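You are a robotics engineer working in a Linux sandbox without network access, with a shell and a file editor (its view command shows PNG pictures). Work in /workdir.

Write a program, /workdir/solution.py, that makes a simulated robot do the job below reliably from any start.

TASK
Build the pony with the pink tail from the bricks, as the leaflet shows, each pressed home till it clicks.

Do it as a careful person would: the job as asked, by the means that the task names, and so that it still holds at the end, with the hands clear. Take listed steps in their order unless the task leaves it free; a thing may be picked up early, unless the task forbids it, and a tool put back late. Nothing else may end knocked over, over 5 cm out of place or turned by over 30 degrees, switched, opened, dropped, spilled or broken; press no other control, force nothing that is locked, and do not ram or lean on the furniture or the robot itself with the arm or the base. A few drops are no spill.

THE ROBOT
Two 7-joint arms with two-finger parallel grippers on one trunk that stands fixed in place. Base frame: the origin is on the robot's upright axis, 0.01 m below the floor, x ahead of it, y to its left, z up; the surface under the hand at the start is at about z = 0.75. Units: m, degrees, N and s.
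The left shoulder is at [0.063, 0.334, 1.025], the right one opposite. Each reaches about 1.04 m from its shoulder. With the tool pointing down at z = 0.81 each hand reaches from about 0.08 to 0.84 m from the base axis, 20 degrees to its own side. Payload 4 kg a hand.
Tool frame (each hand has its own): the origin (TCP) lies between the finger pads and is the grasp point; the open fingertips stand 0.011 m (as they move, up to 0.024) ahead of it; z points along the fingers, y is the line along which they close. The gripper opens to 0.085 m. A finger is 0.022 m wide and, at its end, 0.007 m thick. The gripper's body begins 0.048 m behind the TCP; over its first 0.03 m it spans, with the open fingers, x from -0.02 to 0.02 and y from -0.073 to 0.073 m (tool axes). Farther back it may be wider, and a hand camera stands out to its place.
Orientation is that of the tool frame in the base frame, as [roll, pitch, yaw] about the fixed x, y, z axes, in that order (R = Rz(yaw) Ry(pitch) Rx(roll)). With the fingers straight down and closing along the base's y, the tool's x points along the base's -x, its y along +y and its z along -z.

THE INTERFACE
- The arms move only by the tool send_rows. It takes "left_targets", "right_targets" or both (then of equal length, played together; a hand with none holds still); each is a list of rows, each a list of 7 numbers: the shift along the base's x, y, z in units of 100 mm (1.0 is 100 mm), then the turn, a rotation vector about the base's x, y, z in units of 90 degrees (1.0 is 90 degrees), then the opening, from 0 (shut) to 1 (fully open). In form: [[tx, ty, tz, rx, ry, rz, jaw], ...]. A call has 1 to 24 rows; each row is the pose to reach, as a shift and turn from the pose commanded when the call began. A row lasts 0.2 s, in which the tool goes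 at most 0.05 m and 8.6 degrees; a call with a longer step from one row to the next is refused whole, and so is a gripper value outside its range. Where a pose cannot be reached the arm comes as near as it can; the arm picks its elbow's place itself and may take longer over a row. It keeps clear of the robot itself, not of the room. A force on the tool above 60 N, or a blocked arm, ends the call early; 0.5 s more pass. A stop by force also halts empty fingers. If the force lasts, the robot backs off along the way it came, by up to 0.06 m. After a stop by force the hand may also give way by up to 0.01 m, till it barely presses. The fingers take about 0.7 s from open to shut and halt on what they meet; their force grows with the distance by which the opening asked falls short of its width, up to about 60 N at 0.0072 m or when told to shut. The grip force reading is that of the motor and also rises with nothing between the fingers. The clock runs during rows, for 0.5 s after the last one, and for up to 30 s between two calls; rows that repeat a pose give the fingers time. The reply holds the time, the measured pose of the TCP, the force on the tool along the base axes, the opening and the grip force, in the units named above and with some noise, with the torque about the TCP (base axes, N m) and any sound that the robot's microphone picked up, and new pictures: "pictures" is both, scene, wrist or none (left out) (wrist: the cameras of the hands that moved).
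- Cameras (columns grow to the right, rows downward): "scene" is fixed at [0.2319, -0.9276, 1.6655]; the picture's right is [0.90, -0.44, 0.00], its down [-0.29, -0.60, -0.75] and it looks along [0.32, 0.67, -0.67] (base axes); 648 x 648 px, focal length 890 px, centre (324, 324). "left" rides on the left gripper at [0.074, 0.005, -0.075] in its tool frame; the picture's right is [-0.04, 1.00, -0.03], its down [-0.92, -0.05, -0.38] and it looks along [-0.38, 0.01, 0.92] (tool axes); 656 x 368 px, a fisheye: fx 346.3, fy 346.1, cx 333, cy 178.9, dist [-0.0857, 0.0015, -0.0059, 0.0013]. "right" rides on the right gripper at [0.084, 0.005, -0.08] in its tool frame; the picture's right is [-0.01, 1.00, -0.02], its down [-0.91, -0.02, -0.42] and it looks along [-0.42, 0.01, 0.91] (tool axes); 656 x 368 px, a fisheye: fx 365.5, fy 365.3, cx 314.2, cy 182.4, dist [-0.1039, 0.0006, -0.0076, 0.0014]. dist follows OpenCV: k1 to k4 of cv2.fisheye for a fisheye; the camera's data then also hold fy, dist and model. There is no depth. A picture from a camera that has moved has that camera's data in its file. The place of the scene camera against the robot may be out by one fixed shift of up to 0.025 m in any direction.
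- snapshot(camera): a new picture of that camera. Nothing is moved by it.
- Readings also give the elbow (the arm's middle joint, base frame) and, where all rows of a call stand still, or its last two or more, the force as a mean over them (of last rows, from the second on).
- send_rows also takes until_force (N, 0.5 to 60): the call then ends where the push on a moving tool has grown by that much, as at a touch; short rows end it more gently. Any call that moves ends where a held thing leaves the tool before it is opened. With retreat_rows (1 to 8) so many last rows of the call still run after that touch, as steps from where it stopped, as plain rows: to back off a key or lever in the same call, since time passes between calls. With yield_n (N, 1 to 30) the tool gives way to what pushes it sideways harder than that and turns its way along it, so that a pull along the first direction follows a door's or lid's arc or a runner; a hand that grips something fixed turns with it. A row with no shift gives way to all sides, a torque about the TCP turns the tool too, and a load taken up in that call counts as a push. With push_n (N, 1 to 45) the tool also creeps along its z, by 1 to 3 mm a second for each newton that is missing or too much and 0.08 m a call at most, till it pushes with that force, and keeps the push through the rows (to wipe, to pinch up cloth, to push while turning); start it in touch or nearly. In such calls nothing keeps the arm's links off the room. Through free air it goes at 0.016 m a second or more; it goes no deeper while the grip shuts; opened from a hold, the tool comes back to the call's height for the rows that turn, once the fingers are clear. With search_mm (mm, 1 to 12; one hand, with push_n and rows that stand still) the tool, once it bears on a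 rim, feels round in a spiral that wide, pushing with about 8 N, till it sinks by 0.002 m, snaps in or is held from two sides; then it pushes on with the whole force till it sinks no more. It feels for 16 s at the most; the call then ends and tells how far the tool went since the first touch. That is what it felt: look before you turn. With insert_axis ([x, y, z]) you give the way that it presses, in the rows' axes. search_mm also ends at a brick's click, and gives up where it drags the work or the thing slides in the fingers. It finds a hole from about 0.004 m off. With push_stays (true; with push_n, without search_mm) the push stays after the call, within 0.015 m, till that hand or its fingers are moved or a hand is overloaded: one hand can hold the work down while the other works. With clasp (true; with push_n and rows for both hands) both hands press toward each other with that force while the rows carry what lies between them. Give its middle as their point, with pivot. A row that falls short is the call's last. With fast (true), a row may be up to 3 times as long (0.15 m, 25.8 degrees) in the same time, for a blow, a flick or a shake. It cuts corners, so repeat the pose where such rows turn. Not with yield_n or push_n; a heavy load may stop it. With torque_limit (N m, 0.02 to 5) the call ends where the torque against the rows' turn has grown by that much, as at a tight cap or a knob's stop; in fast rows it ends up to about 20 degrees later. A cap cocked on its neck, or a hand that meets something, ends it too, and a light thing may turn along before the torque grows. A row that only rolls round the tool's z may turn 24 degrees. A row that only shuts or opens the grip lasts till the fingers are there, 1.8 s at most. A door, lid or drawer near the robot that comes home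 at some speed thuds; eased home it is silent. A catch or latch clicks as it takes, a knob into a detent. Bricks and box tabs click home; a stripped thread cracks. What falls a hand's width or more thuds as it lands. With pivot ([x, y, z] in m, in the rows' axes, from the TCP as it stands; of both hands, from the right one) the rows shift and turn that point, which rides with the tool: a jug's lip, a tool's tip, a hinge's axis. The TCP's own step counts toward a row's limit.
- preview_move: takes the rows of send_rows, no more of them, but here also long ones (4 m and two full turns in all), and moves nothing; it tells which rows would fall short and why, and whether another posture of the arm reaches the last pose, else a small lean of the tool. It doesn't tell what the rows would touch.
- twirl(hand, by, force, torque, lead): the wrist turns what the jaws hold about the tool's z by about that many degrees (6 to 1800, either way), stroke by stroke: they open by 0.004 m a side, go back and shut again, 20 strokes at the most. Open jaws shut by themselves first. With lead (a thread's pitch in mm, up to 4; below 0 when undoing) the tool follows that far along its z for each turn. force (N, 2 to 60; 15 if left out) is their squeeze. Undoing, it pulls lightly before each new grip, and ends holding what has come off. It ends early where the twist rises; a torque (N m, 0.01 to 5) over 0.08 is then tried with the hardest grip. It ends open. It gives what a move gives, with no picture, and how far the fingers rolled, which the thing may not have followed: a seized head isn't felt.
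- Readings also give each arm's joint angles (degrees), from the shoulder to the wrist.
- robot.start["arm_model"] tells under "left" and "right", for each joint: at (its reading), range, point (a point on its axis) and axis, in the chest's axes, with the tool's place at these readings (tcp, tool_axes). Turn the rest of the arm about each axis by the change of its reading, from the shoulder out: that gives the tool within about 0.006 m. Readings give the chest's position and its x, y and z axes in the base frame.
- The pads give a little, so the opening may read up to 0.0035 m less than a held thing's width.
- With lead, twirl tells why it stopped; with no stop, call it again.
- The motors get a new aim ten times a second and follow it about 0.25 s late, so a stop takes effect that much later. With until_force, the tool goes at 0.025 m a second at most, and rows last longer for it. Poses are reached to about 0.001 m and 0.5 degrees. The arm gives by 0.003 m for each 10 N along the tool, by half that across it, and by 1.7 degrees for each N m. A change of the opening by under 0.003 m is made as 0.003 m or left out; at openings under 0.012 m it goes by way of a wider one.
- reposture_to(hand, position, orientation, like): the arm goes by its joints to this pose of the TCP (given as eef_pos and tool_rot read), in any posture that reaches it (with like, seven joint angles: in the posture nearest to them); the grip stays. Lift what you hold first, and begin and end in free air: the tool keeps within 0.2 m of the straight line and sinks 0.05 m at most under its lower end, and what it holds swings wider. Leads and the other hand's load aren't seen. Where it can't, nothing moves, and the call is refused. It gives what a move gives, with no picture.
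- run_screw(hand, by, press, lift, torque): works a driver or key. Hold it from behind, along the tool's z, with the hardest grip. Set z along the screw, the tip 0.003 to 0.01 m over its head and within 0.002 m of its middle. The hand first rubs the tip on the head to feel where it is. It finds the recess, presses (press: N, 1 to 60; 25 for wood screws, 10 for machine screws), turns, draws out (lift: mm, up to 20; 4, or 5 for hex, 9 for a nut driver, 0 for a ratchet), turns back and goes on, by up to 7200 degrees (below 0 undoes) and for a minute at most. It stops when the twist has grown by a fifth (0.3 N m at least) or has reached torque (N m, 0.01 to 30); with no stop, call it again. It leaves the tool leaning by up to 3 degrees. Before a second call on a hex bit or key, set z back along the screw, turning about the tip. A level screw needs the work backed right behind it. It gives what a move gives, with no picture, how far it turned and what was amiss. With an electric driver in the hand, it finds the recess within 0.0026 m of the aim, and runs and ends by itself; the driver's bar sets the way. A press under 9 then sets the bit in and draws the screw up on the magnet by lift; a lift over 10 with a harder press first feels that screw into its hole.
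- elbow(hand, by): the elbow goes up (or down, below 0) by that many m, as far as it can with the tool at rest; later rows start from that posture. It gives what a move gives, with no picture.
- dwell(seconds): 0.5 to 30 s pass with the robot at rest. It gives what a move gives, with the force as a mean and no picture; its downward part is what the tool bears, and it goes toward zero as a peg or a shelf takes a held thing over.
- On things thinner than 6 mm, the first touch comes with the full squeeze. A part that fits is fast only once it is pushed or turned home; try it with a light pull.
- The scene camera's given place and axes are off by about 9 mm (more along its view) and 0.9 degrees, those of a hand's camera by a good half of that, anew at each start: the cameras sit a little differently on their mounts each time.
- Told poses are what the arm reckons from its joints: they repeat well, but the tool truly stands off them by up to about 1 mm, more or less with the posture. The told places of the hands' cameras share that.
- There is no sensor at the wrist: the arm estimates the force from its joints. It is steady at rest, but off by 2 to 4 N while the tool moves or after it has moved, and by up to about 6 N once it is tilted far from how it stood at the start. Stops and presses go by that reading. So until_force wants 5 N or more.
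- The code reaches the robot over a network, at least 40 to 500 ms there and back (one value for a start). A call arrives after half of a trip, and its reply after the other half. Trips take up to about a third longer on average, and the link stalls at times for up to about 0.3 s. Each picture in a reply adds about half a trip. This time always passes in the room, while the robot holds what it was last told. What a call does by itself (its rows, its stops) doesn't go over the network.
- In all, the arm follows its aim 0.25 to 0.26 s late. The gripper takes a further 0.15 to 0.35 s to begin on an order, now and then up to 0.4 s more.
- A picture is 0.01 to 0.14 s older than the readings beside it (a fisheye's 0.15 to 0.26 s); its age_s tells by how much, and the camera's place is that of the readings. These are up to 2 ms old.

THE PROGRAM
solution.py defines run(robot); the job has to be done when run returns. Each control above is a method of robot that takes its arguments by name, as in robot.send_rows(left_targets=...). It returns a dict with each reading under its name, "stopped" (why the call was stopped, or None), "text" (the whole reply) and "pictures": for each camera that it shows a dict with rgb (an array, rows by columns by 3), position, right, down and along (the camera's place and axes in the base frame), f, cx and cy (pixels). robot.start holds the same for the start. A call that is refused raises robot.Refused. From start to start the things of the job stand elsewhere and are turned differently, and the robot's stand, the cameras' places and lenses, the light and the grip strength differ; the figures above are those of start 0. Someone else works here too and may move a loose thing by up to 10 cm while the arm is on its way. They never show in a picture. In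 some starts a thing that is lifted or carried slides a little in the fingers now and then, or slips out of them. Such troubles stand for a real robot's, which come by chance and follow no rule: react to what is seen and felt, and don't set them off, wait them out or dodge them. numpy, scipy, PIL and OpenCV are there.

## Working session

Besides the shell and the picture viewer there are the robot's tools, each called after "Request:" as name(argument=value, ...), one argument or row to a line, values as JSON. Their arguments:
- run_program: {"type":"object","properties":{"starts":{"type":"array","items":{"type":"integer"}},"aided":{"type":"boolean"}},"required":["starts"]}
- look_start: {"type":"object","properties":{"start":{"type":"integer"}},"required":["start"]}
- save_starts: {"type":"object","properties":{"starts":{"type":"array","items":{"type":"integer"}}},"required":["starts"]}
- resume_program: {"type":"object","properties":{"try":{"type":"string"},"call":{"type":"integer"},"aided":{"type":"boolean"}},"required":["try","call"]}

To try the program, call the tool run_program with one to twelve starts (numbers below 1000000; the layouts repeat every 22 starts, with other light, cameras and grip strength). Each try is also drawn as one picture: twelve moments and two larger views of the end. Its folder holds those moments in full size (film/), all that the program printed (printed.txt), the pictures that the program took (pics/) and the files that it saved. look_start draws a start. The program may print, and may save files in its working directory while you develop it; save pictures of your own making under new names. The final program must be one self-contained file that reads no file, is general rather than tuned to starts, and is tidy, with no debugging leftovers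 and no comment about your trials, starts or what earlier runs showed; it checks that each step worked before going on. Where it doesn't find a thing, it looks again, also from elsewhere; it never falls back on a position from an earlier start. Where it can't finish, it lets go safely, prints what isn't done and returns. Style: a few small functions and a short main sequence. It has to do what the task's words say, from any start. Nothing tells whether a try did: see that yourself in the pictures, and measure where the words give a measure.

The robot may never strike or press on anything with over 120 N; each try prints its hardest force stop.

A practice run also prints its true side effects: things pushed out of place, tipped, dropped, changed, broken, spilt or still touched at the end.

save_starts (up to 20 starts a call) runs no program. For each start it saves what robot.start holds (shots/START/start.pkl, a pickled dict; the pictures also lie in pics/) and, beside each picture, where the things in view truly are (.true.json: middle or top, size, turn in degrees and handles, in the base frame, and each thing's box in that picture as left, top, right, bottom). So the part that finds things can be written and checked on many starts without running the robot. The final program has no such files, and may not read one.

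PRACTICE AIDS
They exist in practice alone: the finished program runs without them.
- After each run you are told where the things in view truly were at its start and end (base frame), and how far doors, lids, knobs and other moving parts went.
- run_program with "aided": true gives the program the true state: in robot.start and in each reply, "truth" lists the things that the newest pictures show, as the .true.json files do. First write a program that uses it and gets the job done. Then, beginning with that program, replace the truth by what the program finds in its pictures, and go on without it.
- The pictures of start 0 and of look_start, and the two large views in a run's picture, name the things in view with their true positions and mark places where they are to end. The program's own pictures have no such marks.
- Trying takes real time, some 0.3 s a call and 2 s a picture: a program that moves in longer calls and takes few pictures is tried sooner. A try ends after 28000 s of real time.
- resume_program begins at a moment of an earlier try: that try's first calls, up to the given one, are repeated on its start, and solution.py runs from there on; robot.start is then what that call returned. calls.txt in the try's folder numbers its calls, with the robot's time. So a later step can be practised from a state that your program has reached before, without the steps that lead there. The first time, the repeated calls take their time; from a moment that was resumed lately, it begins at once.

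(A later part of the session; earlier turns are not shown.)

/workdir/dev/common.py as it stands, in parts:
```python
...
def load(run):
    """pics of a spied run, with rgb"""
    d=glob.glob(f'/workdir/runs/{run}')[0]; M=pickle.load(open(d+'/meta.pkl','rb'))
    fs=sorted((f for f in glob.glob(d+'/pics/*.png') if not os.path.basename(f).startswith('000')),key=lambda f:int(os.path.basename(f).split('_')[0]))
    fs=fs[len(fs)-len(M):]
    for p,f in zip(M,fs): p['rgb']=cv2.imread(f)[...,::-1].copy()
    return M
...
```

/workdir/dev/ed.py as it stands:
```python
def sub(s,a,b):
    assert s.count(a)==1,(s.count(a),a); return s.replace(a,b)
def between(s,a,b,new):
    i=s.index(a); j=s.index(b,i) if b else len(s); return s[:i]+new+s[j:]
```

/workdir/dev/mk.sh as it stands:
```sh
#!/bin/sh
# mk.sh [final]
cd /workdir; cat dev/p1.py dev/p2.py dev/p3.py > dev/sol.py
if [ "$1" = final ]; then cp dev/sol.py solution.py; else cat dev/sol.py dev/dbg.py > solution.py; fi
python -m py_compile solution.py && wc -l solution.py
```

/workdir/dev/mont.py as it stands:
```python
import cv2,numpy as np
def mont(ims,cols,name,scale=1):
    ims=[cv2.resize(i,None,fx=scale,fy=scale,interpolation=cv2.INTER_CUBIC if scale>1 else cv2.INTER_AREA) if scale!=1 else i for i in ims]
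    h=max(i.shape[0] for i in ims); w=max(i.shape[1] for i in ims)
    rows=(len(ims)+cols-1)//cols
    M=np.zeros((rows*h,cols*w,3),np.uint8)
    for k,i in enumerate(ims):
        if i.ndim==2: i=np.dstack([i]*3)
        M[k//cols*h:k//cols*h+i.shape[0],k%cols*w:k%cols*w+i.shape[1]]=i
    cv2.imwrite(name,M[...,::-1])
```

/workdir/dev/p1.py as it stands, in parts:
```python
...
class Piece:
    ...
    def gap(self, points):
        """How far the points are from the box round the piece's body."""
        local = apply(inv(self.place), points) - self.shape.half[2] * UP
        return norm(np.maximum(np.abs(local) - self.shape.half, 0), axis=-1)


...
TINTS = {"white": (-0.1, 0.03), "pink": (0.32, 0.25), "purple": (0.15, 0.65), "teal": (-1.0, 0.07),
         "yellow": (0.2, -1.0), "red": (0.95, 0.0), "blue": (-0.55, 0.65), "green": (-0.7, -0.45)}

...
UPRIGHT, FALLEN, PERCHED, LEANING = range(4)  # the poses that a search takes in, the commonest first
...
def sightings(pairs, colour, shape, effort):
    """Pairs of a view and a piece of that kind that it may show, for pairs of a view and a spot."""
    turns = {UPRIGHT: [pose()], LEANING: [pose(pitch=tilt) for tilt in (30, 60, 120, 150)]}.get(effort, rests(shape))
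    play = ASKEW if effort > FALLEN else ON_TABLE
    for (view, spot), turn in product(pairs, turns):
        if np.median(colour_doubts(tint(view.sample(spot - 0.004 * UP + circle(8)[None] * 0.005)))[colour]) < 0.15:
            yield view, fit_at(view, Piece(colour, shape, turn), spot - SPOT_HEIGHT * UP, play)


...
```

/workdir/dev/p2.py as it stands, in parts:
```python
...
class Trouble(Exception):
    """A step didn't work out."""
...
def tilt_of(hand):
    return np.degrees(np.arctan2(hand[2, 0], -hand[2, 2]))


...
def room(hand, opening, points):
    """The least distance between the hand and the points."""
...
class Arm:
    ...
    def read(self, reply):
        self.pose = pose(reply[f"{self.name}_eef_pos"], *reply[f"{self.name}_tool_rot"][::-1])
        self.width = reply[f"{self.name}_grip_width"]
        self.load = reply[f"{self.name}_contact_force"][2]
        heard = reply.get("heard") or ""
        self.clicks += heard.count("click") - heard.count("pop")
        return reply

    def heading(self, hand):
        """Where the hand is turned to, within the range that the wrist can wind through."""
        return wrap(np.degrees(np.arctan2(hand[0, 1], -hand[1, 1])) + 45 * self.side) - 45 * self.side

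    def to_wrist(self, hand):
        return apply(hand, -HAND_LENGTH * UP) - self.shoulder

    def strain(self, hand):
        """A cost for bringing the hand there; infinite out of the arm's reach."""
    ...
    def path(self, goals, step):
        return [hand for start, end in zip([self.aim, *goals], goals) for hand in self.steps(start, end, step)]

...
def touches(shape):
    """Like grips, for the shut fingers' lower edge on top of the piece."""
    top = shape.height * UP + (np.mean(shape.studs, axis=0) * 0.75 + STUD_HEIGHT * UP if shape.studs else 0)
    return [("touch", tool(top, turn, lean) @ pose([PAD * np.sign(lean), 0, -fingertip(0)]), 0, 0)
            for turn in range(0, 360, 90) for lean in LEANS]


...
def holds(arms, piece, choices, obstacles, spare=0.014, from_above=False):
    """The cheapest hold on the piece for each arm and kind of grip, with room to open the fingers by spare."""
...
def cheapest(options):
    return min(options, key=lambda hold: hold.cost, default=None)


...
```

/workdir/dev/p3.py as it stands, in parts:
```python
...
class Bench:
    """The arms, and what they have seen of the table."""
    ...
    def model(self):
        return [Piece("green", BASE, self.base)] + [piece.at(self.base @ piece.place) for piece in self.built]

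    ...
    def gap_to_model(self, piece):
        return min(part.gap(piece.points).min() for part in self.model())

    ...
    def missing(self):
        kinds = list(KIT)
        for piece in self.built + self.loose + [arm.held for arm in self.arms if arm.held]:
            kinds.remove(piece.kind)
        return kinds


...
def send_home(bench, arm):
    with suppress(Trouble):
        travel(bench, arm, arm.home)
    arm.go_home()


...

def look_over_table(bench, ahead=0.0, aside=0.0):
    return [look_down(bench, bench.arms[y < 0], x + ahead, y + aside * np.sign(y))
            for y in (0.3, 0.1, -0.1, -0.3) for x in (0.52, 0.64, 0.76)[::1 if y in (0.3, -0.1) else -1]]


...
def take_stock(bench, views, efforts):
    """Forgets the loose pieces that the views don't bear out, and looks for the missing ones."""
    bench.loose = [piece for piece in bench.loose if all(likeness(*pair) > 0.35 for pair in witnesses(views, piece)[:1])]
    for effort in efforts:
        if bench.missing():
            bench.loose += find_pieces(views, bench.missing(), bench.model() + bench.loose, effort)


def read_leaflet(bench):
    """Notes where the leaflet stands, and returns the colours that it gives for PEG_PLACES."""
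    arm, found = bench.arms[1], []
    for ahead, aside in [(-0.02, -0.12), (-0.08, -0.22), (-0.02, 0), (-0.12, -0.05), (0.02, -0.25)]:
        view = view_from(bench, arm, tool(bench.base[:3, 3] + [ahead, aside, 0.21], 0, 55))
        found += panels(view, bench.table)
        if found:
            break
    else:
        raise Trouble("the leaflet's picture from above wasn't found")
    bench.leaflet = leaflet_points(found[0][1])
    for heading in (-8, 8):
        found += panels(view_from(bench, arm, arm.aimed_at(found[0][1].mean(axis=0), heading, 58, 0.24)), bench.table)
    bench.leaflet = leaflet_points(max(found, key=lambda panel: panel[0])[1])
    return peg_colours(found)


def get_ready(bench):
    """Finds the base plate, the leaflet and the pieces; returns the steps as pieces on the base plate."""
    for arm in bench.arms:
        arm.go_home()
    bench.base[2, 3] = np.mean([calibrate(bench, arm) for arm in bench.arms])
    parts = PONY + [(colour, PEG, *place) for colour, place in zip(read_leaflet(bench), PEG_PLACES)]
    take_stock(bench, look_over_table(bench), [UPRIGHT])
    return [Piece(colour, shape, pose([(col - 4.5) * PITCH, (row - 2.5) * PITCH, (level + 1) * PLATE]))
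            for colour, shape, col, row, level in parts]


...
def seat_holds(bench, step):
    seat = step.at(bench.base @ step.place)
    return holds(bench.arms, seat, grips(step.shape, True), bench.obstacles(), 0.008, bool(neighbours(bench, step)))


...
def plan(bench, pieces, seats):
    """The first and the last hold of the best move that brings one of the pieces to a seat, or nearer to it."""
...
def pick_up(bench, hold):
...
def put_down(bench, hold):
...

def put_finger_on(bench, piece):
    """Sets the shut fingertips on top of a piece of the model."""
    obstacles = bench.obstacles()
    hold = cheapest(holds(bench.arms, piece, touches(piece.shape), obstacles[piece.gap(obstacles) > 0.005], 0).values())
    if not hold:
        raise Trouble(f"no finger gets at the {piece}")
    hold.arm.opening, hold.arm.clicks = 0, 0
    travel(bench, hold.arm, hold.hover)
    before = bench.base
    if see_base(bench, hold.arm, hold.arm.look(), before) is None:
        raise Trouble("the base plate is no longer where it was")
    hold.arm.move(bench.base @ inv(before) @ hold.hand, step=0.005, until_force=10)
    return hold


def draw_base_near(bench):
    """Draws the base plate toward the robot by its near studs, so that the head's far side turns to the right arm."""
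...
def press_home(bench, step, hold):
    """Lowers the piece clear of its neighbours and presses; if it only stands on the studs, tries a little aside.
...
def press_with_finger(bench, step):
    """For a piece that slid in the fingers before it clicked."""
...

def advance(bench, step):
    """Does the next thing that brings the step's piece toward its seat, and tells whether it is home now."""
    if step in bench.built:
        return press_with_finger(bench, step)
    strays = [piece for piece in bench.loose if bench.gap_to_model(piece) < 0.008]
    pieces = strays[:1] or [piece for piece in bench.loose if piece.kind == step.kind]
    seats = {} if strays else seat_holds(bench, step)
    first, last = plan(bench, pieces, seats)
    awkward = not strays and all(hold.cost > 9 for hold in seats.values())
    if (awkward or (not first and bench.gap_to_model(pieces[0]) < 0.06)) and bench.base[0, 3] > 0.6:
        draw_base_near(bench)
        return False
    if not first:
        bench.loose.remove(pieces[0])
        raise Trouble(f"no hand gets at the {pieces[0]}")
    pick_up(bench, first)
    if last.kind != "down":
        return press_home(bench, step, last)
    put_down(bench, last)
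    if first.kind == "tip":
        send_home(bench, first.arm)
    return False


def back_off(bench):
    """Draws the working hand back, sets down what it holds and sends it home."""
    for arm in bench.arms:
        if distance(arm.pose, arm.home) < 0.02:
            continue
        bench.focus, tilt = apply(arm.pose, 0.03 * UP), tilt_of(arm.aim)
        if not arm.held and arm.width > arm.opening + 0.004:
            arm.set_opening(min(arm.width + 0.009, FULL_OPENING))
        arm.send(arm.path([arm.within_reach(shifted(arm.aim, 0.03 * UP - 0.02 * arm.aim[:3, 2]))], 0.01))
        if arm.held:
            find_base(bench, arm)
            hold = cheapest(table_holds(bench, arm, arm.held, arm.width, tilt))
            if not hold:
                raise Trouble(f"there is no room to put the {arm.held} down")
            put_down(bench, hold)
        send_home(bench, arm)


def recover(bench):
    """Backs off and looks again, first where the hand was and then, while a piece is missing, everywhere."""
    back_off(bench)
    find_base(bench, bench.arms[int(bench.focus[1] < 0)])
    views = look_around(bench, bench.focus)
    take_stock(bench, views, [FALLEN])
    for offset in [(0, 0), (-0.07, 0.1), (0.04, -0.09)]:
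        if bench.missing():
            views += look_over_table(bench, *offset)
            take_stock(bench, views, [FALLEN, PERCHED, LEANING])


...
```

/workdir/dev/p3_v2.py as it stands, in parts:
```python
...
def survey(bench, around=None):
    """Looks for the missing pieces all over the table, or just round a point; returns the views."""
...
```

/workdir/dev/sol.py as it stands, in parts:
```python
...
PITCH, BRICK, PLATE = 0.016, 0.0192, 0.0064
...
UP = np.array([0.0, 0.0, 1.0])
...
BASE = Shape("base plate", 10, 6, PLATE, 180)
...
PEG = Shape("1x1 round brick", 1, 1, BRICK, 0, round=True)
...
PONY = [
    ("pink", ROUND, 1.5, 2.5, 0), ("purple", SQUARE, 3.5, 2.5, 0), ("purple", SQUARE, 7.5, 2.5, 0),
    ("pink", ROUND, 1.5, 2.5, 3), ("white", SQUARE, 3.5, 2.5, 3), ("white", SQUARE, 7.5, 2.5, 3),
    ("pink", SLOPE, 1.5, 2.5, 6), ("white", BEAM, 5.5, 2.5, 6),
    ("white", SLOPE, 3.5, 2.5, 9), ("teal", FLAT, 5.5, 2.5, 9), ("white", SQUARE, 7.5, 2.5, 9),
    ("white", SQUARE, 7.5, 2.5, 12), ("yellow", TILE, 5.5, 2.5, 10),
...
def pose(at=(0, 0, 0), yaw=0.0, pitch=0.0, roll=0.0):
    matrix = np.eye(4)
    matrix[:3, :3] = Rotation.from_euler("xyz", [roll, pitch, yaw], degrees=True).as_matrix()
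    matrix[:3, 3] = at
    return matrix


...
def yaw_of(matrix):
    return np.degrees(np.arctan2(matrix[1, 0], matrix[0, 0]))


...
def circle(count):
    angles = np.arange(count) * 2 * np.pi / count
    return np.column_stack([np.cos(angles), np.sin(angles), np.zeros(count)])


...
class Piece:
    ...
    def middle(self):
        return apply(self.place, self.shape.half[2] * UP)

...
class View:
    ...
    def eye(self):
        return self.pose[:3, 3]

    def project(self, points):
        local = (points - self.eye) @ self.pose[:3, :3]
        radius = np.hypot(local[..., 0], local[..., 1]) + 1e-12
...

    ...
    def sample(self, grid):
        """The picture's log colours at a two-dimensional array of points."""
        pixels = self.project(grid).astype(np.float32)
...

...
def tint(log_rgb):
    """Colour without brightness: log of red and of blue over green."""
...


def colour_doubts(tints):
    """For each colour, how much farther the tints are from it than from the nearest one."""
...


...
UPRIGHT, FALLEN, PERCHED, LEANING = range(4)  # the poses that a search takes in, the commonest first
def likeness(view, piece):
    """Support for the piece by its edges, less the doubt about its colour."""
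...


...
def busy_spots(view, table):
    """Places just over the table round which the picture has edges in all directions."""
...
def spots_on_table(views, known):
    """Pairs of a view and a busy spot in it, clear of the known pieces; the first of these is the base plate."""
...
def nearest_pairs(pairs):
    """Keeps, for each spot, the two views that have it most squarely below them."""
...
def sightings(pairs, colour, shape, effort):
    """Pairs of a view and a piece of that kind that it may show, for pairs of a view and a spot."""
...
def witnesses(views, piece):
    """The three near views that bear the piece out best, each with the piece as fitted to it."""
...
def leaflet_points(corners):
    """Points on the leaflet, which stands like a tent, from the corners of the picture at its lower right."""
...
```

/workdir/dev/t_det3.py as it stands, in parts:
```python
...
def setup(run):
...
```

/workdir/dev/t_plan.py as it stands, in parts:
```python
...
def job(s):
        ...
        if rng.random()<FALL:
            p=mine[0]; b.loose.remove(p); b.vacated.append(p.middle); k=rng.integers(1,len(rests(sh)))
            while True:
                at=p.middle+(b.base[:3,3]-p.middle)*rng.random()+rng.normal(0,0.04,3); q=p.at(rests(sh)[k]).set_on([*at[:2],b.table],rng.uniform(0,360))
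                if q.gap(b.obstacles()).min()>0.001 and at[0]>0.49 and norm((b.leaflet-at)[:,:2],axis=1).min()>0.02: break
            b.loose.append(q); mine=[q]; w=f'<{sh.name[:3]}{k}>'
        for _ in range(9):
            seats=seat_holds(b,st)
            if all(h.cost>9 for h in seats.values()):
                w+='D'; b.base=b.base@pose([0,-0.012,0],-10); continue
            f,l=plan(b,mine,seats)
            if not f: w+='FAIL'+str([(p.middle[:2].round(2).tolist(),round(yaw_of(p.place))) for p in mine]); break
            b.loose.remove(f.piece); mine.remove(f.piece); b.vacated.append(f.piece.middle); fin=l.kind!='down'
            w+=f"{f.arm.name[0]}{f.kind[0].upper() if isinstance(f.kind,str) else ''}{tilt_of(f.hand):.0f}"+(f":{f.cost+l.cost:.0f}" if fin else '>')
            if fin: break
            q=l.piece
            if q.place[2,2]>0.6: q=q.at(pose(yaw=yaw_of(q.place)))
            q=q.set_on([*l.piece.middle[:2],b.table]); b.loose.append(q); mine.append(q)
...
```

```bash
cd /workdir && cat > dev/t_det4.py <<'E'
from t_det3 import *
ims=[]
for run,at in [('020_start16',(0.55,-0.33)),('024_start34',(0.59,-0.3)),('024_start35',(0.72,-0.34)),('020_start17',(0.6,-0.33))]:
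    B,P,L,V=setup(run); known=[Piece('green',BASE,B)]
    pairs=nearest_pairs(spots_on_table(V,known))
    print(run,[(s[:2].round(3).tolist(), np.median(tint(v.sample(s-0.004*UP+circle(8)[None]*0.005)),axis=(0,1)).round(2).tolist(), round(float(np.median(colour_doubts(tint(v.sample(s-0.004*UP+circle(8)[None]*0.005)))['red'])),2)) for v,s in pairs if norm(s[:2]-at)<0.035])
    for v,p in sightings(pairs,'red',PEG,UPRIGHT):
        print('   ',p.middle.round(3),round(float(likeness(v,p)),2),[round(float(likeness(*q)),2) for q in witnesses(V,p)])
    for v in sorted(V,key=lambda v:norm(v.eye[:2]-at))[:3]:
        im=(v.rgb*(0.5+0.5*v.clear[...,None])).astype(np.uint8)
        for s in busy_spots(v,B[2,3]): cv2.circle(im,v.project(s).astype(int),2,(0,0,0),-1)
        ims.append(im)
mont(ims,3,'m.png')
E
python dev/t_det4.py
```

```text
020_start16 [([0.551, -0.328], [0.5400000214576721, 0.12999999523162842], 0.19), ([0.551, -0.314], [0.11999999731779099, -0.029999999329447746], 0.6)]
    [0.582 0.097 0.74 ] 0.81 [0.83, 0.76, 0.75]
    [0.582 0.097 0.74 ] 0.73 [0.82, 0.76, 0.75]
024_start34 [([0.588, -0.301], [0.4699999988079071, 0.029999999329447746], 0.23), ([0.584, -0.301], [0.4399999976158142, -0.0], 0.23), ([0.613, -0.294], [0.1899999976158142, 0.2199999988079071], 0.68)]
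    [0.52  0.101 0.755] 0.84 [0.84, 0.73, 0.73]
    [0.52  0.102 0.755] 0.72 [0.84, 0.73, 0.72]
024_start35 [([0.718, -0.337], [0.44999998807907104, -0.029999999329447746], 0.19), ([0.719, -0.339], [0.30000001192092896, -0.05000000074505806], 0.35)]
    [0.545 0.124 0.746] 0.89 [0.89, 0.78, 0.74]
    [0.545 0.123 0.746] 0.74 [0.89, 0.77, 0.74]
020_start17 []
    [0.573 0.233 0.748] 0.71 [0.77, 0.76, 0.72]
    [0.572 0.233 0.748] 0.76 [0.77, 0.76, 0.71]
```

View /workdir/m.png

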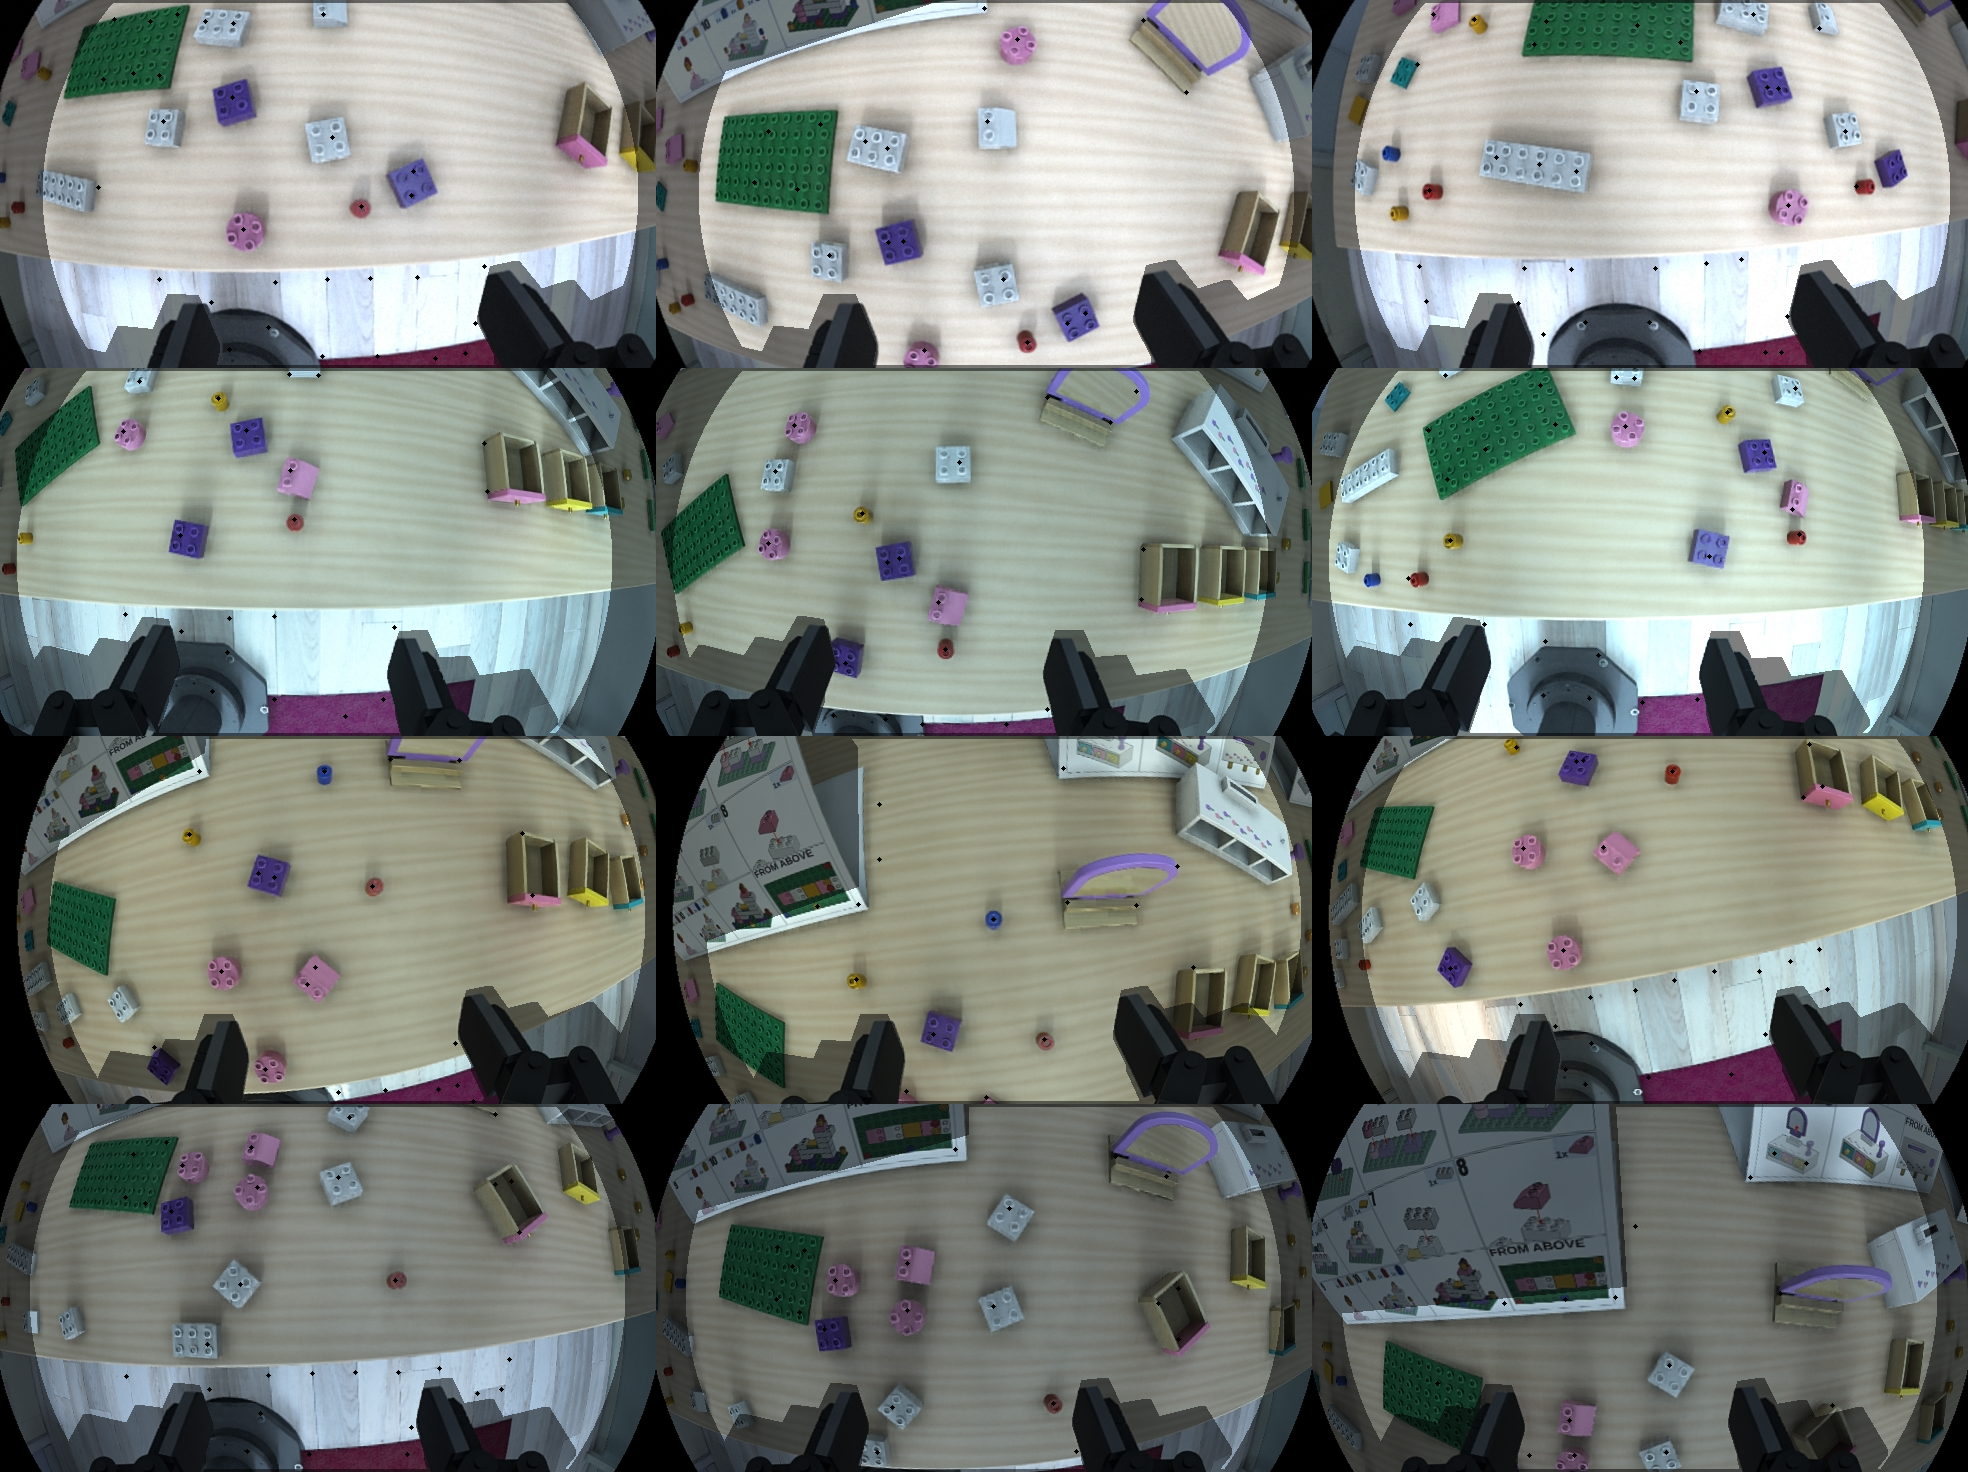

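```bash
cd /workdir && cat > /tmp/e.py <<'E'
import sys; sys.path.insert(0,'dev')
from ed import *
s=open('dev/p1.py').read()
s=sub(s,'"red": (0.95, 0.0)','"red": (0.75, 0.0)')
s=sub(s,'circle(8)[None] * 0.005)))[colour]) < 0.15','circle(8)[None] * 0.005)))[colour]) < 0.2')
open('dev/p1.py','w').write(s)
s=open('dev/p3.py').read()
s=sub(s,'''def read_leaflet(bench):''','''def survey(bench, views, efforts):
    """Looks over the table, from other places each time, while a piece is missing."""
    for offset in [(0, 0), (-0.07, 0.1), (0.04, -0.09)]:
        if bench.missing():
            views = views + look_over_table(bench, *offset)
            take_stock(bench, views, efforts)


def read_leaflet(bench):''')
s=sub(s,'take_stock(bench, look_over_table(bench), [UPRIGHT])','survey(bench, [], [UPRIGHT])')
s=sub(s,'def look_over_table(bench, ahead=0.0, aside=0.0):','def look_over_table(bench, ahead, aside):')
s=sub(s,'''    for offset in [(0, 0), (-0.07, 0.1), (0.04, -0.09)]:
        if bench.missing():
            views += look_over_table(bench, *offset)
            take_stock(bench, views, [FALLEN, PERCHED, LEANING])
''','''    survey(bench, views, [FALLEN, PERCHED, LEANING])
''')
s=sub(s,'''def put_finger_on(bench, piece):
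    """Sets the shut fingertips on top of a piece of the model."""
    obstacles = bench.obstacles()
    hold = cheapest(holds(bench.arms, piece, touches(piece.shape), obstacles[piece.gap(obstacles) > 0.005], 0).values())
''','''def finger_hold(bench, piece):
    obstacles = bench.obstacles()
    return cheapest(holds(bench.arms, piece, touches(piece.shape), obstacles[piece.gap(obstacles) > 0.005], 0).values())


def put_finger_on(bench, piece):
    """Sets the shut fingertips on top of a piece of the model."""
    hold = finger_hold(bench, piece)
''')
s=between(s,'def advance(','def back_off(','''def advance(bench, step):
    """Does the next thing that brings the step's piece toward its seat, and tells whether it is home now."""
    far = bench.base[0, 3] > 0.6
    if step in bench.built:
        if far and not finger_hold(bench, step.at(bench.base @ step.place)):
            return draw_base_near(bench)
        return press_with_finger(bench, step)
    strays = [piece for piece in bench.loose if bench.gap_to_model(piece) < 0.008]
    pieces = strays[:1] or [piece for piece in bench.loose if piece.kind == step.kind]
    seats = {} if strays else seat_holds(bench, step)
    first, last = plan(bench, pieces, seats)
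    awkward = not strays and all(hold.cost > 9 for hold in seats.values())
    if far and (awkward or (not first and bench.gap_to_model(pieces[0]) < 0.06)):
        return draw_base_near(bench)
    if not first:
        bench.loose.remove(pieces[0])
        raise Trouble(f"no hand gets at the {pieces[0]}")
    pick_up(bench, first)
    if last.kind != "down":
        return press_home(bench, step, last)
    put_down(bench, last)
    if first.kind == "tip":
        send_home(bench, first.arm)


''')
open('dev/p3.py','w').write(s)
E
python /tmp/e.py && dev/mk.sh && time python dev/t_det3.py 020_start16 020_start17 024_start34 024_start35 && time python dev/t_plan.py 0
```

```text
1452 solution.py
020_start16 missing []
020_start17 missing []
024_start34 missing []
024_start35 missing []
0 6s [9:r26:2] [12:r-10:10]
1 7s [9:l18:4] [12:l34:5]
2 4s [9:l18:8] [12:l34:3]
3 5s [9:r34:5] [12:l34:4]
4 3s [9:l18:5] [12:l34:3]
5 5s [9:l18:5] [12:l34:5]
6 3s [9:r18:5] [12:l34:3]
7 3s [9:r34:4] [12:l34:4]
8 4s [9:l18:2] [12:l10:3]
9 6s [9:r34:4] [12:l34:4]
10 16s [9:l18:2] [12:l34:3] 17:DDr58:13
11 18s [9:l18:2] [12:l34:3] 17:DDr58:12
12 9s [9:l18:2] [12:l34:3]
13 5s [9:r42:5] 12:touchNone [12:l34:8]
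14 3s [9:l18:5] [12:l34:4]
15 7s [9:r34:4] [12:l18>r-10:8] 12:l18>r-10:8
16 7s [9:r34:3] [12:DDDDDDDDDLOOP] 12:DDDDDDDDDLOOP
17 7s 2:lP50>l34:3 [9:r58:11] [12:DDDDDDDDDLOOP] 12:DDDDDDDDDLOOP
18 5s [9:l18:7] [12:l34:3]
19 9s [9:Dl18>r34:5] 9:Dl18>r34:5 [12:l34:7]
20 8s [9:l18:4] [12:l34:4]
21 5s [9:l18:3] [12:l34:6]
real	1m18.915s
user	2m31.859s
sys	0m0.220s

real	1m18.932s
user	2m19.924s
sys	0m4.653s
```

```bash
cd /workdir && cat > dev/t_tile.py <<'E'
from common import *
class R: start=pickle.load(open('shots/0/start.pkl','rb'))
L=pickle.load(open('data/layouts.pkl','rb'))
for s in (0,13,15,16,17,19,21):
    base,P,corners,cols=L[s]; b=Bench(R); b.base=base; b.leaflet=leaflet_points(corners)
    S=[Piece(c,sh,pose([(col - 4.5) * PITCH, (row - 2.5) * PITCH, (lev + 1) * PLATE])) for c,sh,col,row,lev in PONY]
    b.built=S[:12]; H=seat_holds(b,S[12]); ob=b.obstacles()
    print(s,base[:2,3].round(2),round(yaw_of(base)),[f"{h.arm.name[0]} az{h.arm.heading(h.hand):.0f} t{tilt_of(h.hand):.0f} c{h.cost:.1f} st{h.arm.strain(h.hand):.1f} r{norm(h.arm.to_wrist(h.hand)):.3f} room{room(h.hand,h.width-0.004,ob)*1000:.1f}" for h in sorted(H.values(),key=lambda h:h.cost)[:5]])
E
python dev/t_tile.py; grep -h "PLAN 12" runs/020_*/log.txt runs/016_*/log.txt | cut -d'|' -f2 | cut -d'>' -f2
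```

```text
0 [ 0.67 -0.13] -108 ['r az72 t-10 c5.0 st1.0 r0.680 room1.0', 'r az72 t18 c11.8 st0.2 r0.594 room0.0', 'r az72 t26 c11.9 st0.2 r0.573 room0.0', 'r az72 t10 c12.0 st0.1 r0.616 room0.0', 'r az72 t0 c12.7 st0.1 r0.647 room0.4']
13 [0.72 0.05] -107 ['l az-107 t34 c7.1 st4.6 r0.717 room1.4', 'r az73 t26 c12.2 st0.3 r0.659 room0.0', 'r az73 t34 c13.2 st0.1 r0.633 room0.0', 'r az73 t18 c13.6 st1.5 r0.687 room0.0', 'l az-107 t18 c16.7 st4.3 r0.716 room0.7']
15 [ 0.69 -0.15] -134 ['r az46 t-10 c5.9 st1.8 r0.694 room1.0', 'r az46 t18 c11.7 st0.0 r0.563 room0.0', 'r az46 t26 c11.7 st0.0 r0.527 room0.0', 'r az46 t10 c11.9 st0.0 r0.600 room0.0', 'r az46 t0 c12.6 st0.0 r0.647 room0.4']
16 [ 0.74 -0.09] -99 ['r az81 t26 c12.5 st0.6 r0.662 room0.0', 'r az81 t18 c13.2 st1.1 r0.678 room0.0', 'r az81 t34 c13.6 st0.4 r0.649 room0.0', 'r az81 t10 c14.5 st2.1 r0.695 room0.0', 'r az-99 t-10 c17.7 st3.6 r0.695 room0.0']
17 [ 0.73 -0.05] -102 ['r az78 t26 c12.1 st0.2 r0.649 room0.0', 'r az78 t18 c12.7 st0.7 r0.669 room0.0', 'r az78 t34 c13.4 st0.2 r0.632 room0.0', 'r az78 t10 c14.2 st1.7 r0.691 room0.0', 'r az78 t42 c18.5 st0.3 r0.618 room0.0']
19 [ 0.76 -0.01] -81 ['l az-81 t34 c4.5 st2.1 r0.695 room1.4', 'l az-81 t42 c14.0 st1.2 r0.679 room0.8', 'l az-81 t50 c14.3 st0.7 r0.666 room0.0', 'l az-81 t58 c15.1 st0.5 r0.658 room0.0', 'l az-81 t26 c16.0 st3.6 r0.715 room0.6']
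21 [ 0.68 -0.05] -77 ['l az-77 t34 c2.1 st0.1 r0.626 room1.4', 'l az-77 t10 c5.5 st3.0 r0.709 room1.0', 'r az-77 t10 c5.9 st3.4 r0.700 room1.0', 'r az103 t-10 c6.6 st2.5 r0.700 room1.0', 'l az-77 t26 c12.0 st0.2 r0.651 room0.6']
 left az-54 tilt18 reach0.634 cost1.6 at[700.0, 25.0, 816.0] final
 left az-84 tilt34 reach0.663 cost2.7 at[707.0, -57.0, 810.0] final
 right az82 tilt34 reach0.651 cost4.0 at[734.0, -102.0, 801.0] final
 left az-69 tilt26 reach0.653 cost2.1 at[729.0, 9.0, 819.0] final
 left az-76 tilt26 reach0.650 cost2.0 at[684.0, -62.0, 811.0] final
 left az-95 tilt26 reach0.665 cost2.7 at[684.0, 2.0, 801.0] final
 left az-89 tilt26 reach0.670 cost2.8 at[661.0, -98.0, 816.0] final
 left az-85 tilt34 reach0.655 cost2.4 at[677.0, -103.0, 802.0] final
 left az-85 tilt26 reach0.670 cost2.8 at[717.0, 23.0, 808.0] final
 right az84 tilt26 reach0.623 cost2.0 at[678.0, -49.0, 806.0] final
 left az-95 tilt26 reach0.664 cost2.7 at[682.0, 2.0, 801.0] final
 left az-64 tilt18 reach0.637 cost1.6 at[689.0, 17.0, 816.0] final
 left az-107 tilt18 reach0.713 cost6.3 at[711.0, 39.0, 806.0] final
 left az-85 tilt34 reach0.660 cost2.6 at[682.0, -101.0, 801.0] final
 right az84 tilt26 reach0.626 cost2.0 at[679.0, -46.0, 806.0] final
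 left az-62 tilt34 reach0.642 cost2.1 at[711.0, -124.0, 808.0] final
 left az-87 tilt18 reach0.647 cost1.9 at[640.0, -44.0, 813.0] final
 left az-95 tilt34 reach0.667 cost3.0 at[665.0, -88.0, 815.0] final
 right az85 tilt18 reach0.622 cost1.9 at[665.0, -89.0, 815.0] final
```

```bash
cd /workdir && cat dev/pecks.py; python dev/pecks.py '020_*' 12 | cut -c1-330; python dev/pecks.py '016_*' 12 | cut -c1-330
```

```text
# pecks.py RUNGLOB STEP : height over the seat and force during the presses of a step
import sys,re,glob
for f in sorted(glob.glob(f'/workdir/runs/{sys.argv[1]}/log.txt')):
    on=False; o=''; seat=None
    for l in open(f):
        if l.startswith('PLAN'):
            on=l.split()[1]==sys.argv[2] and 'final' in l; seat=None
            if on: o+=' '.join(l.split('->')[1].split()[:3])+' '
        elif on and l.startswith('  seat'): seat=[float(x) for x in l.split()[1:]]; o+='|'
        elif on and l.startswith('  held'):
            c=eval(re.search(r'change (\[.*?\])',l)[1])
            if max(map(abs,c))>1: o+=f'slide{c}'
        elif on and l.startswith(('FINGER','TROUBLE')): o+=l[:7]; seat=None
        elif on and l.strip()=='pressed': seat=None
        elif on and seat and l.startswith('   #') and '{}' in l:
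            p=eval(re.search(r' p(\[.*?\])',l)[1]); F=eval(re.search(r' F(\[.*?\])',l)[1])
            o+=f" {p[2]-seat[2]:.1f}/{F[2]:.0f}{'*' if 'click' in l else ''}"
    if o: print(f.split('/')[-2],o)
020_start11 left az-54 tilt18 || 3.0/6 2.6/8 -0.1/10* -0.1/4
020_start14 left az-84 tilt34 || 3.4/4 1.3/7 0.3/12* 0.3/4
020_start16 right az82 tilt34 || 10.0/13 10.0/4| 9.1/11 7.3/15 4.5/13 2.9/15 2.8/0FINGER 
020_start20 left az-69 tilt26 || 3.3/5 3.0/7 2.8/12 2.8/15 -0.2/14* -0.2/1
020_start21 left az-76 tilt26 || 2.8/3 2.4/7 0.2/8 -0.3/12* -0.3/2
020_start23 left az-95 tilt26 |slide[-1.1, 0.2, -0.5]| 7.3/9 7.3/14 7.3/1| 2.0/4 1.8/8 1.5/12 -1.1/14* -1.1/3
020_start24 left az-89 tilt26 |slide[-1.3, -0.1, 0.0]| 10.5/10 5.7/9 5.7/14 5.6/18 5.5/23 5.3/26 5.4/0FINGER 
020_start25 left az-85 tilt34 || 3.5/6 2.9/9 1.7/12 0.2/15* 0.1/3
020_start26 left az-85 tilt26 || 9.5/10 5.6/8 3.5/11 3.4/0FINGER 
020_start27 right az84 tilt26 || 2.9/3 2.7/7 2.4/12 2.2/15 0.9/18 0.6/22 0.2/26 -0.5/29* -0.7/-1
016_start1 left az-95 tilt26 || 2.2/2 1.9/7 1.5/11 -1.2/13* -1.1/2
016_start12 left az-64 tilt18 || 3.2/3 2.9/8 2.7/11 -0.1/13* -0.1/1
016_start13 left az-107 tilt18 || 4.3/4 4.3/9 4.3/13 4.4/17 4.4/2slide[-1.8, 0.1, 0.4]| 3.1/3 3.1/6 3.2/11 3.1/14 3.1/-2| 2.1/3 1.6/7 -1.4/6* -1.4/-0
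016_start3 left az-85 tilt34 || 2.9/3 2.5/8 -0.5/8* -0.5/1
016_start5 right az84 tilt26 || 3.2/1 3.0/4 2.8/8 2.0/13 1.6/17 1.4/21 0.5/24 -0.1/28* -0.2/-3
016_start6 left az-62 tilt34 || 11.1/14 11.0/4| 2.9/5 2.6/8 2.3/11 2.1/14 1.6/18 -0.5/19 -0.7/23 -1.0/25* -1.0/2
016_start8 left az-87 tilt18 || 2.6/1 2.4/7 2.2/12 1.9/15 -0.7/18* -0.7/1
016_start9 left az-95 tilt34 TROUBLEright az85 tilt18 || 2.1/4 1.7/8 -1.0/9* -1.0/3
```

```bash
cd /workdir && for f in $(grep -l "FINGER green" runs/02*/log.txt runs/01[6-9]*/log.txt); do echo $f; grep -E "FINGER green|  base " $f | grep -B1 -A1 "FINGER green" | cut -c1-100; done | head -40
```

```text
runs/020_start11/log.txt
  base [691.6, 36.9, 745.1] -54.31 change [0.2, 0.3, -0.1] sup 0.76 seen 0.46
FINGER green plate right az36 tilt58 reach0.445 cost4.7 at[703.0, -34.0, 745.0]
  base [675.2, 20.2, 745.4] -61.40 change [0.3, -0.1, 0.1] sup 0.58 seen 0.54
  base [675.0, 19.7, 745.2] -61.38 change [-0.2, -0.5, -0.0] sup 0.76 seen 0.46
FINGER green plate right az29 tilt58 reach0.410 cost4.7 at[678.0, -51.0, 745.0]
  base [656.5, 4.6, 745.3] -69.18 change [0.4, -0.2, 0.1] sup 0.59 seen 0.55
  base [656.4, 4.4, 745.2] -69.20 change [-0.0, -0.2, -0.0] sup 0.78 seen 0.45
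FINGER green plate right az21 tilt58 reach0.378 cost4.7 at[649.0, -67.0, 745.0]
  base [635.8, -8.2, 745.3] -76.41 change [0.3, -0.4, 0.1] sup 0.58 seen 0.55
runs/020_start14/log.txt
  base [704.4, -40.2, 739.4] -83.00 change [-0.6, 0.5, -0.0] sup 0.74 seen 0.45
FINGER green plate right az7 tilt58 reach0.404 cost4.7 at[681.0, -108.0, 739.0]
  base [681.5, -47.8, 739.5] -90.57 change [0.1, 0.0, 0.0] sup 0.49 seen 0.55
runs/020_start20/log.txt
  base [722.3, 23.9, 748.2] -69.13 change [-0.6, 0.1, 0.0] sup 0.79 seen 0.45
FINGER green plate right az21 tilt58 reach0.444 cost4.7 at[716.0, -47.0, 748.0]
  base [702.4, 12.0, 748.3] -77.68 change [0.2, -0.4, 0.1] sup 0.52 seen 0.56
  base [702.2, 12.2, 748.2] -77.84 change [-0.2, 0.2, -0.0] sup 0.77 seen 0.45
FINGER green plate right az12 tilt58 reach0.421 cost4.7 at[685.0, -57.0, 748.0]
  base [680.3, 3.3, 748.3] -85.72 change [0.1, -0.3, 0.1] sup 0.51 seen 0.57
runs/020_start21/log.txt
  base [681.2, -47.2, 740.3] -76.09 change [0.2, -0.2, 0.1] sup 0.71 seen 0.44
FINGER green plate right az14 tilt58 reach0.377 cost4.7 at[665.0, -117.0, 740.0]
  base [660.6, -57.9, 740.3] -85.12 change [0.2, -0.8, 0.0] sup 0.47 seen 0.55
runs/020_start26/log.txt
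  base [716.7, 38.9, 738.3] -85.20 change [0.5, 0.9, 0.3] sup 0.79 seen 0.44
FINGER green plate right az5 tilt58 reach0.459 cost4.7 at[690.0, -28.0, 738.0]
  base [691.9, 34.8, 738.2] -91.01 change [0.2, -0.5, 0.1] sup 0.57 seen 0.56
runs/024_start39/log.txt
  base [721.5, -53.2, 738.3] -102.30 change [-1.1, -0.5, -0.1] sup 0.77 seen 0.40
FINGER green plate right touch az-12 tilt58 reach0.481 cost4.8 at[685.0, -77.0, 738.0] up1.00
  base [694.2, -52.5, 738.5] -112.65 change [0.1, -0.5, 0.1] sup 0.50 seen 0.56
  base [694.1, -52.9, 738.5] -112.75 change [-0.1, -0.4, 0.1] sup 0.78 seen 0.39
FINGER green plate right touch az-23 tilt58 reach0.537 cost5.0 at[665.0, -40.0, 738.0] up1.00
  base [663.4, -42.0, 738.5] -116.36 change [0.1, -0.4, 0.0] sup 0.55 seen 0.51
  base [663.6, -42.2, 738.5] -116.52 change [0.2, -0.2, 0.0] sup 0.78 seen 0.40
FINGER green plate right touch az-26 tilt58 reach0.545 cost5.2 at[635.0, -28.0, 738.0] up1.00
  base [637.4, -24.4, 738.5] -108.24 change [-0.0, -0.3, 0.1] sup 0.54 seen 0.59
  base [637.5, -24.1, 738.5] -108.53 change [0.1, 0.3, 0.1] sup 0.75 seen 0.38
```

```bash
cd /workdir && sed -i 's/b.base@pose(\[0,-0.012,0\],-10)/b.base@pose([0,-0.026,0],-2*np.clip(round((yaw_of(b.base)+115)\/6),-4,4))/; s/if all(h.cost>9 for h in seats.values()):/if b.base[0,3]>0.6 and all(h.cost>9 for h in seats.values()):/' dev/t_plan.py && time python dev/t_plan.py 0
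```

```text
0 5s [9:r26:2] [12:r-10:10]
1 6s [9:l18:4] [12:l34:5]
2 4s [9:l18:8] [12:l34:3]
3 5s [9:r34:5] [12:l34:4]
4 3s [9:l18:5] [12:l34:3]
5 5s [9:l18:5] [12:l34:5]
6 4s [9:r18:5] [12:l34:3]
7 4s [9:r34:4] [12:l34:4]
8 4s [9:l18:2] [12:l10:3]
9 6s [9:r34:4] [12:l34:4]
10 10s [9:l18:2] [12:l34:3]
11 10s [9:l18:2] [12:l34:3]
12 9s [9:l18:2] [12:l34:3]
13 5s [9:r42:5] 12:touchNone [12:l34:8]
14 3s [9:l18:5] [12:l34:4]
15 7s [9:r34:4] [12:l18>r-10:8] 12:l18>r-10:8
16 8s [9:r34:3] [12:DDl18>r-10:10] 12:DDl18>r-10:10
17 13s 2:lP50>l34:3 [9:r58:11] [12:DDl34:7] 17:l18>r42:6
18 5s [9:l18:7] [12:l34:3]
19 9s [9:Dl18>r34:5] 9:Dl18>r34:5 [12:l34:5]
20 8s [9:l18:4] [12:l34:4]
21 5s [9:l18:3] [12:l34:6]
real	1m9.117s
user	2m11.564s
sys	0m5.003s
```

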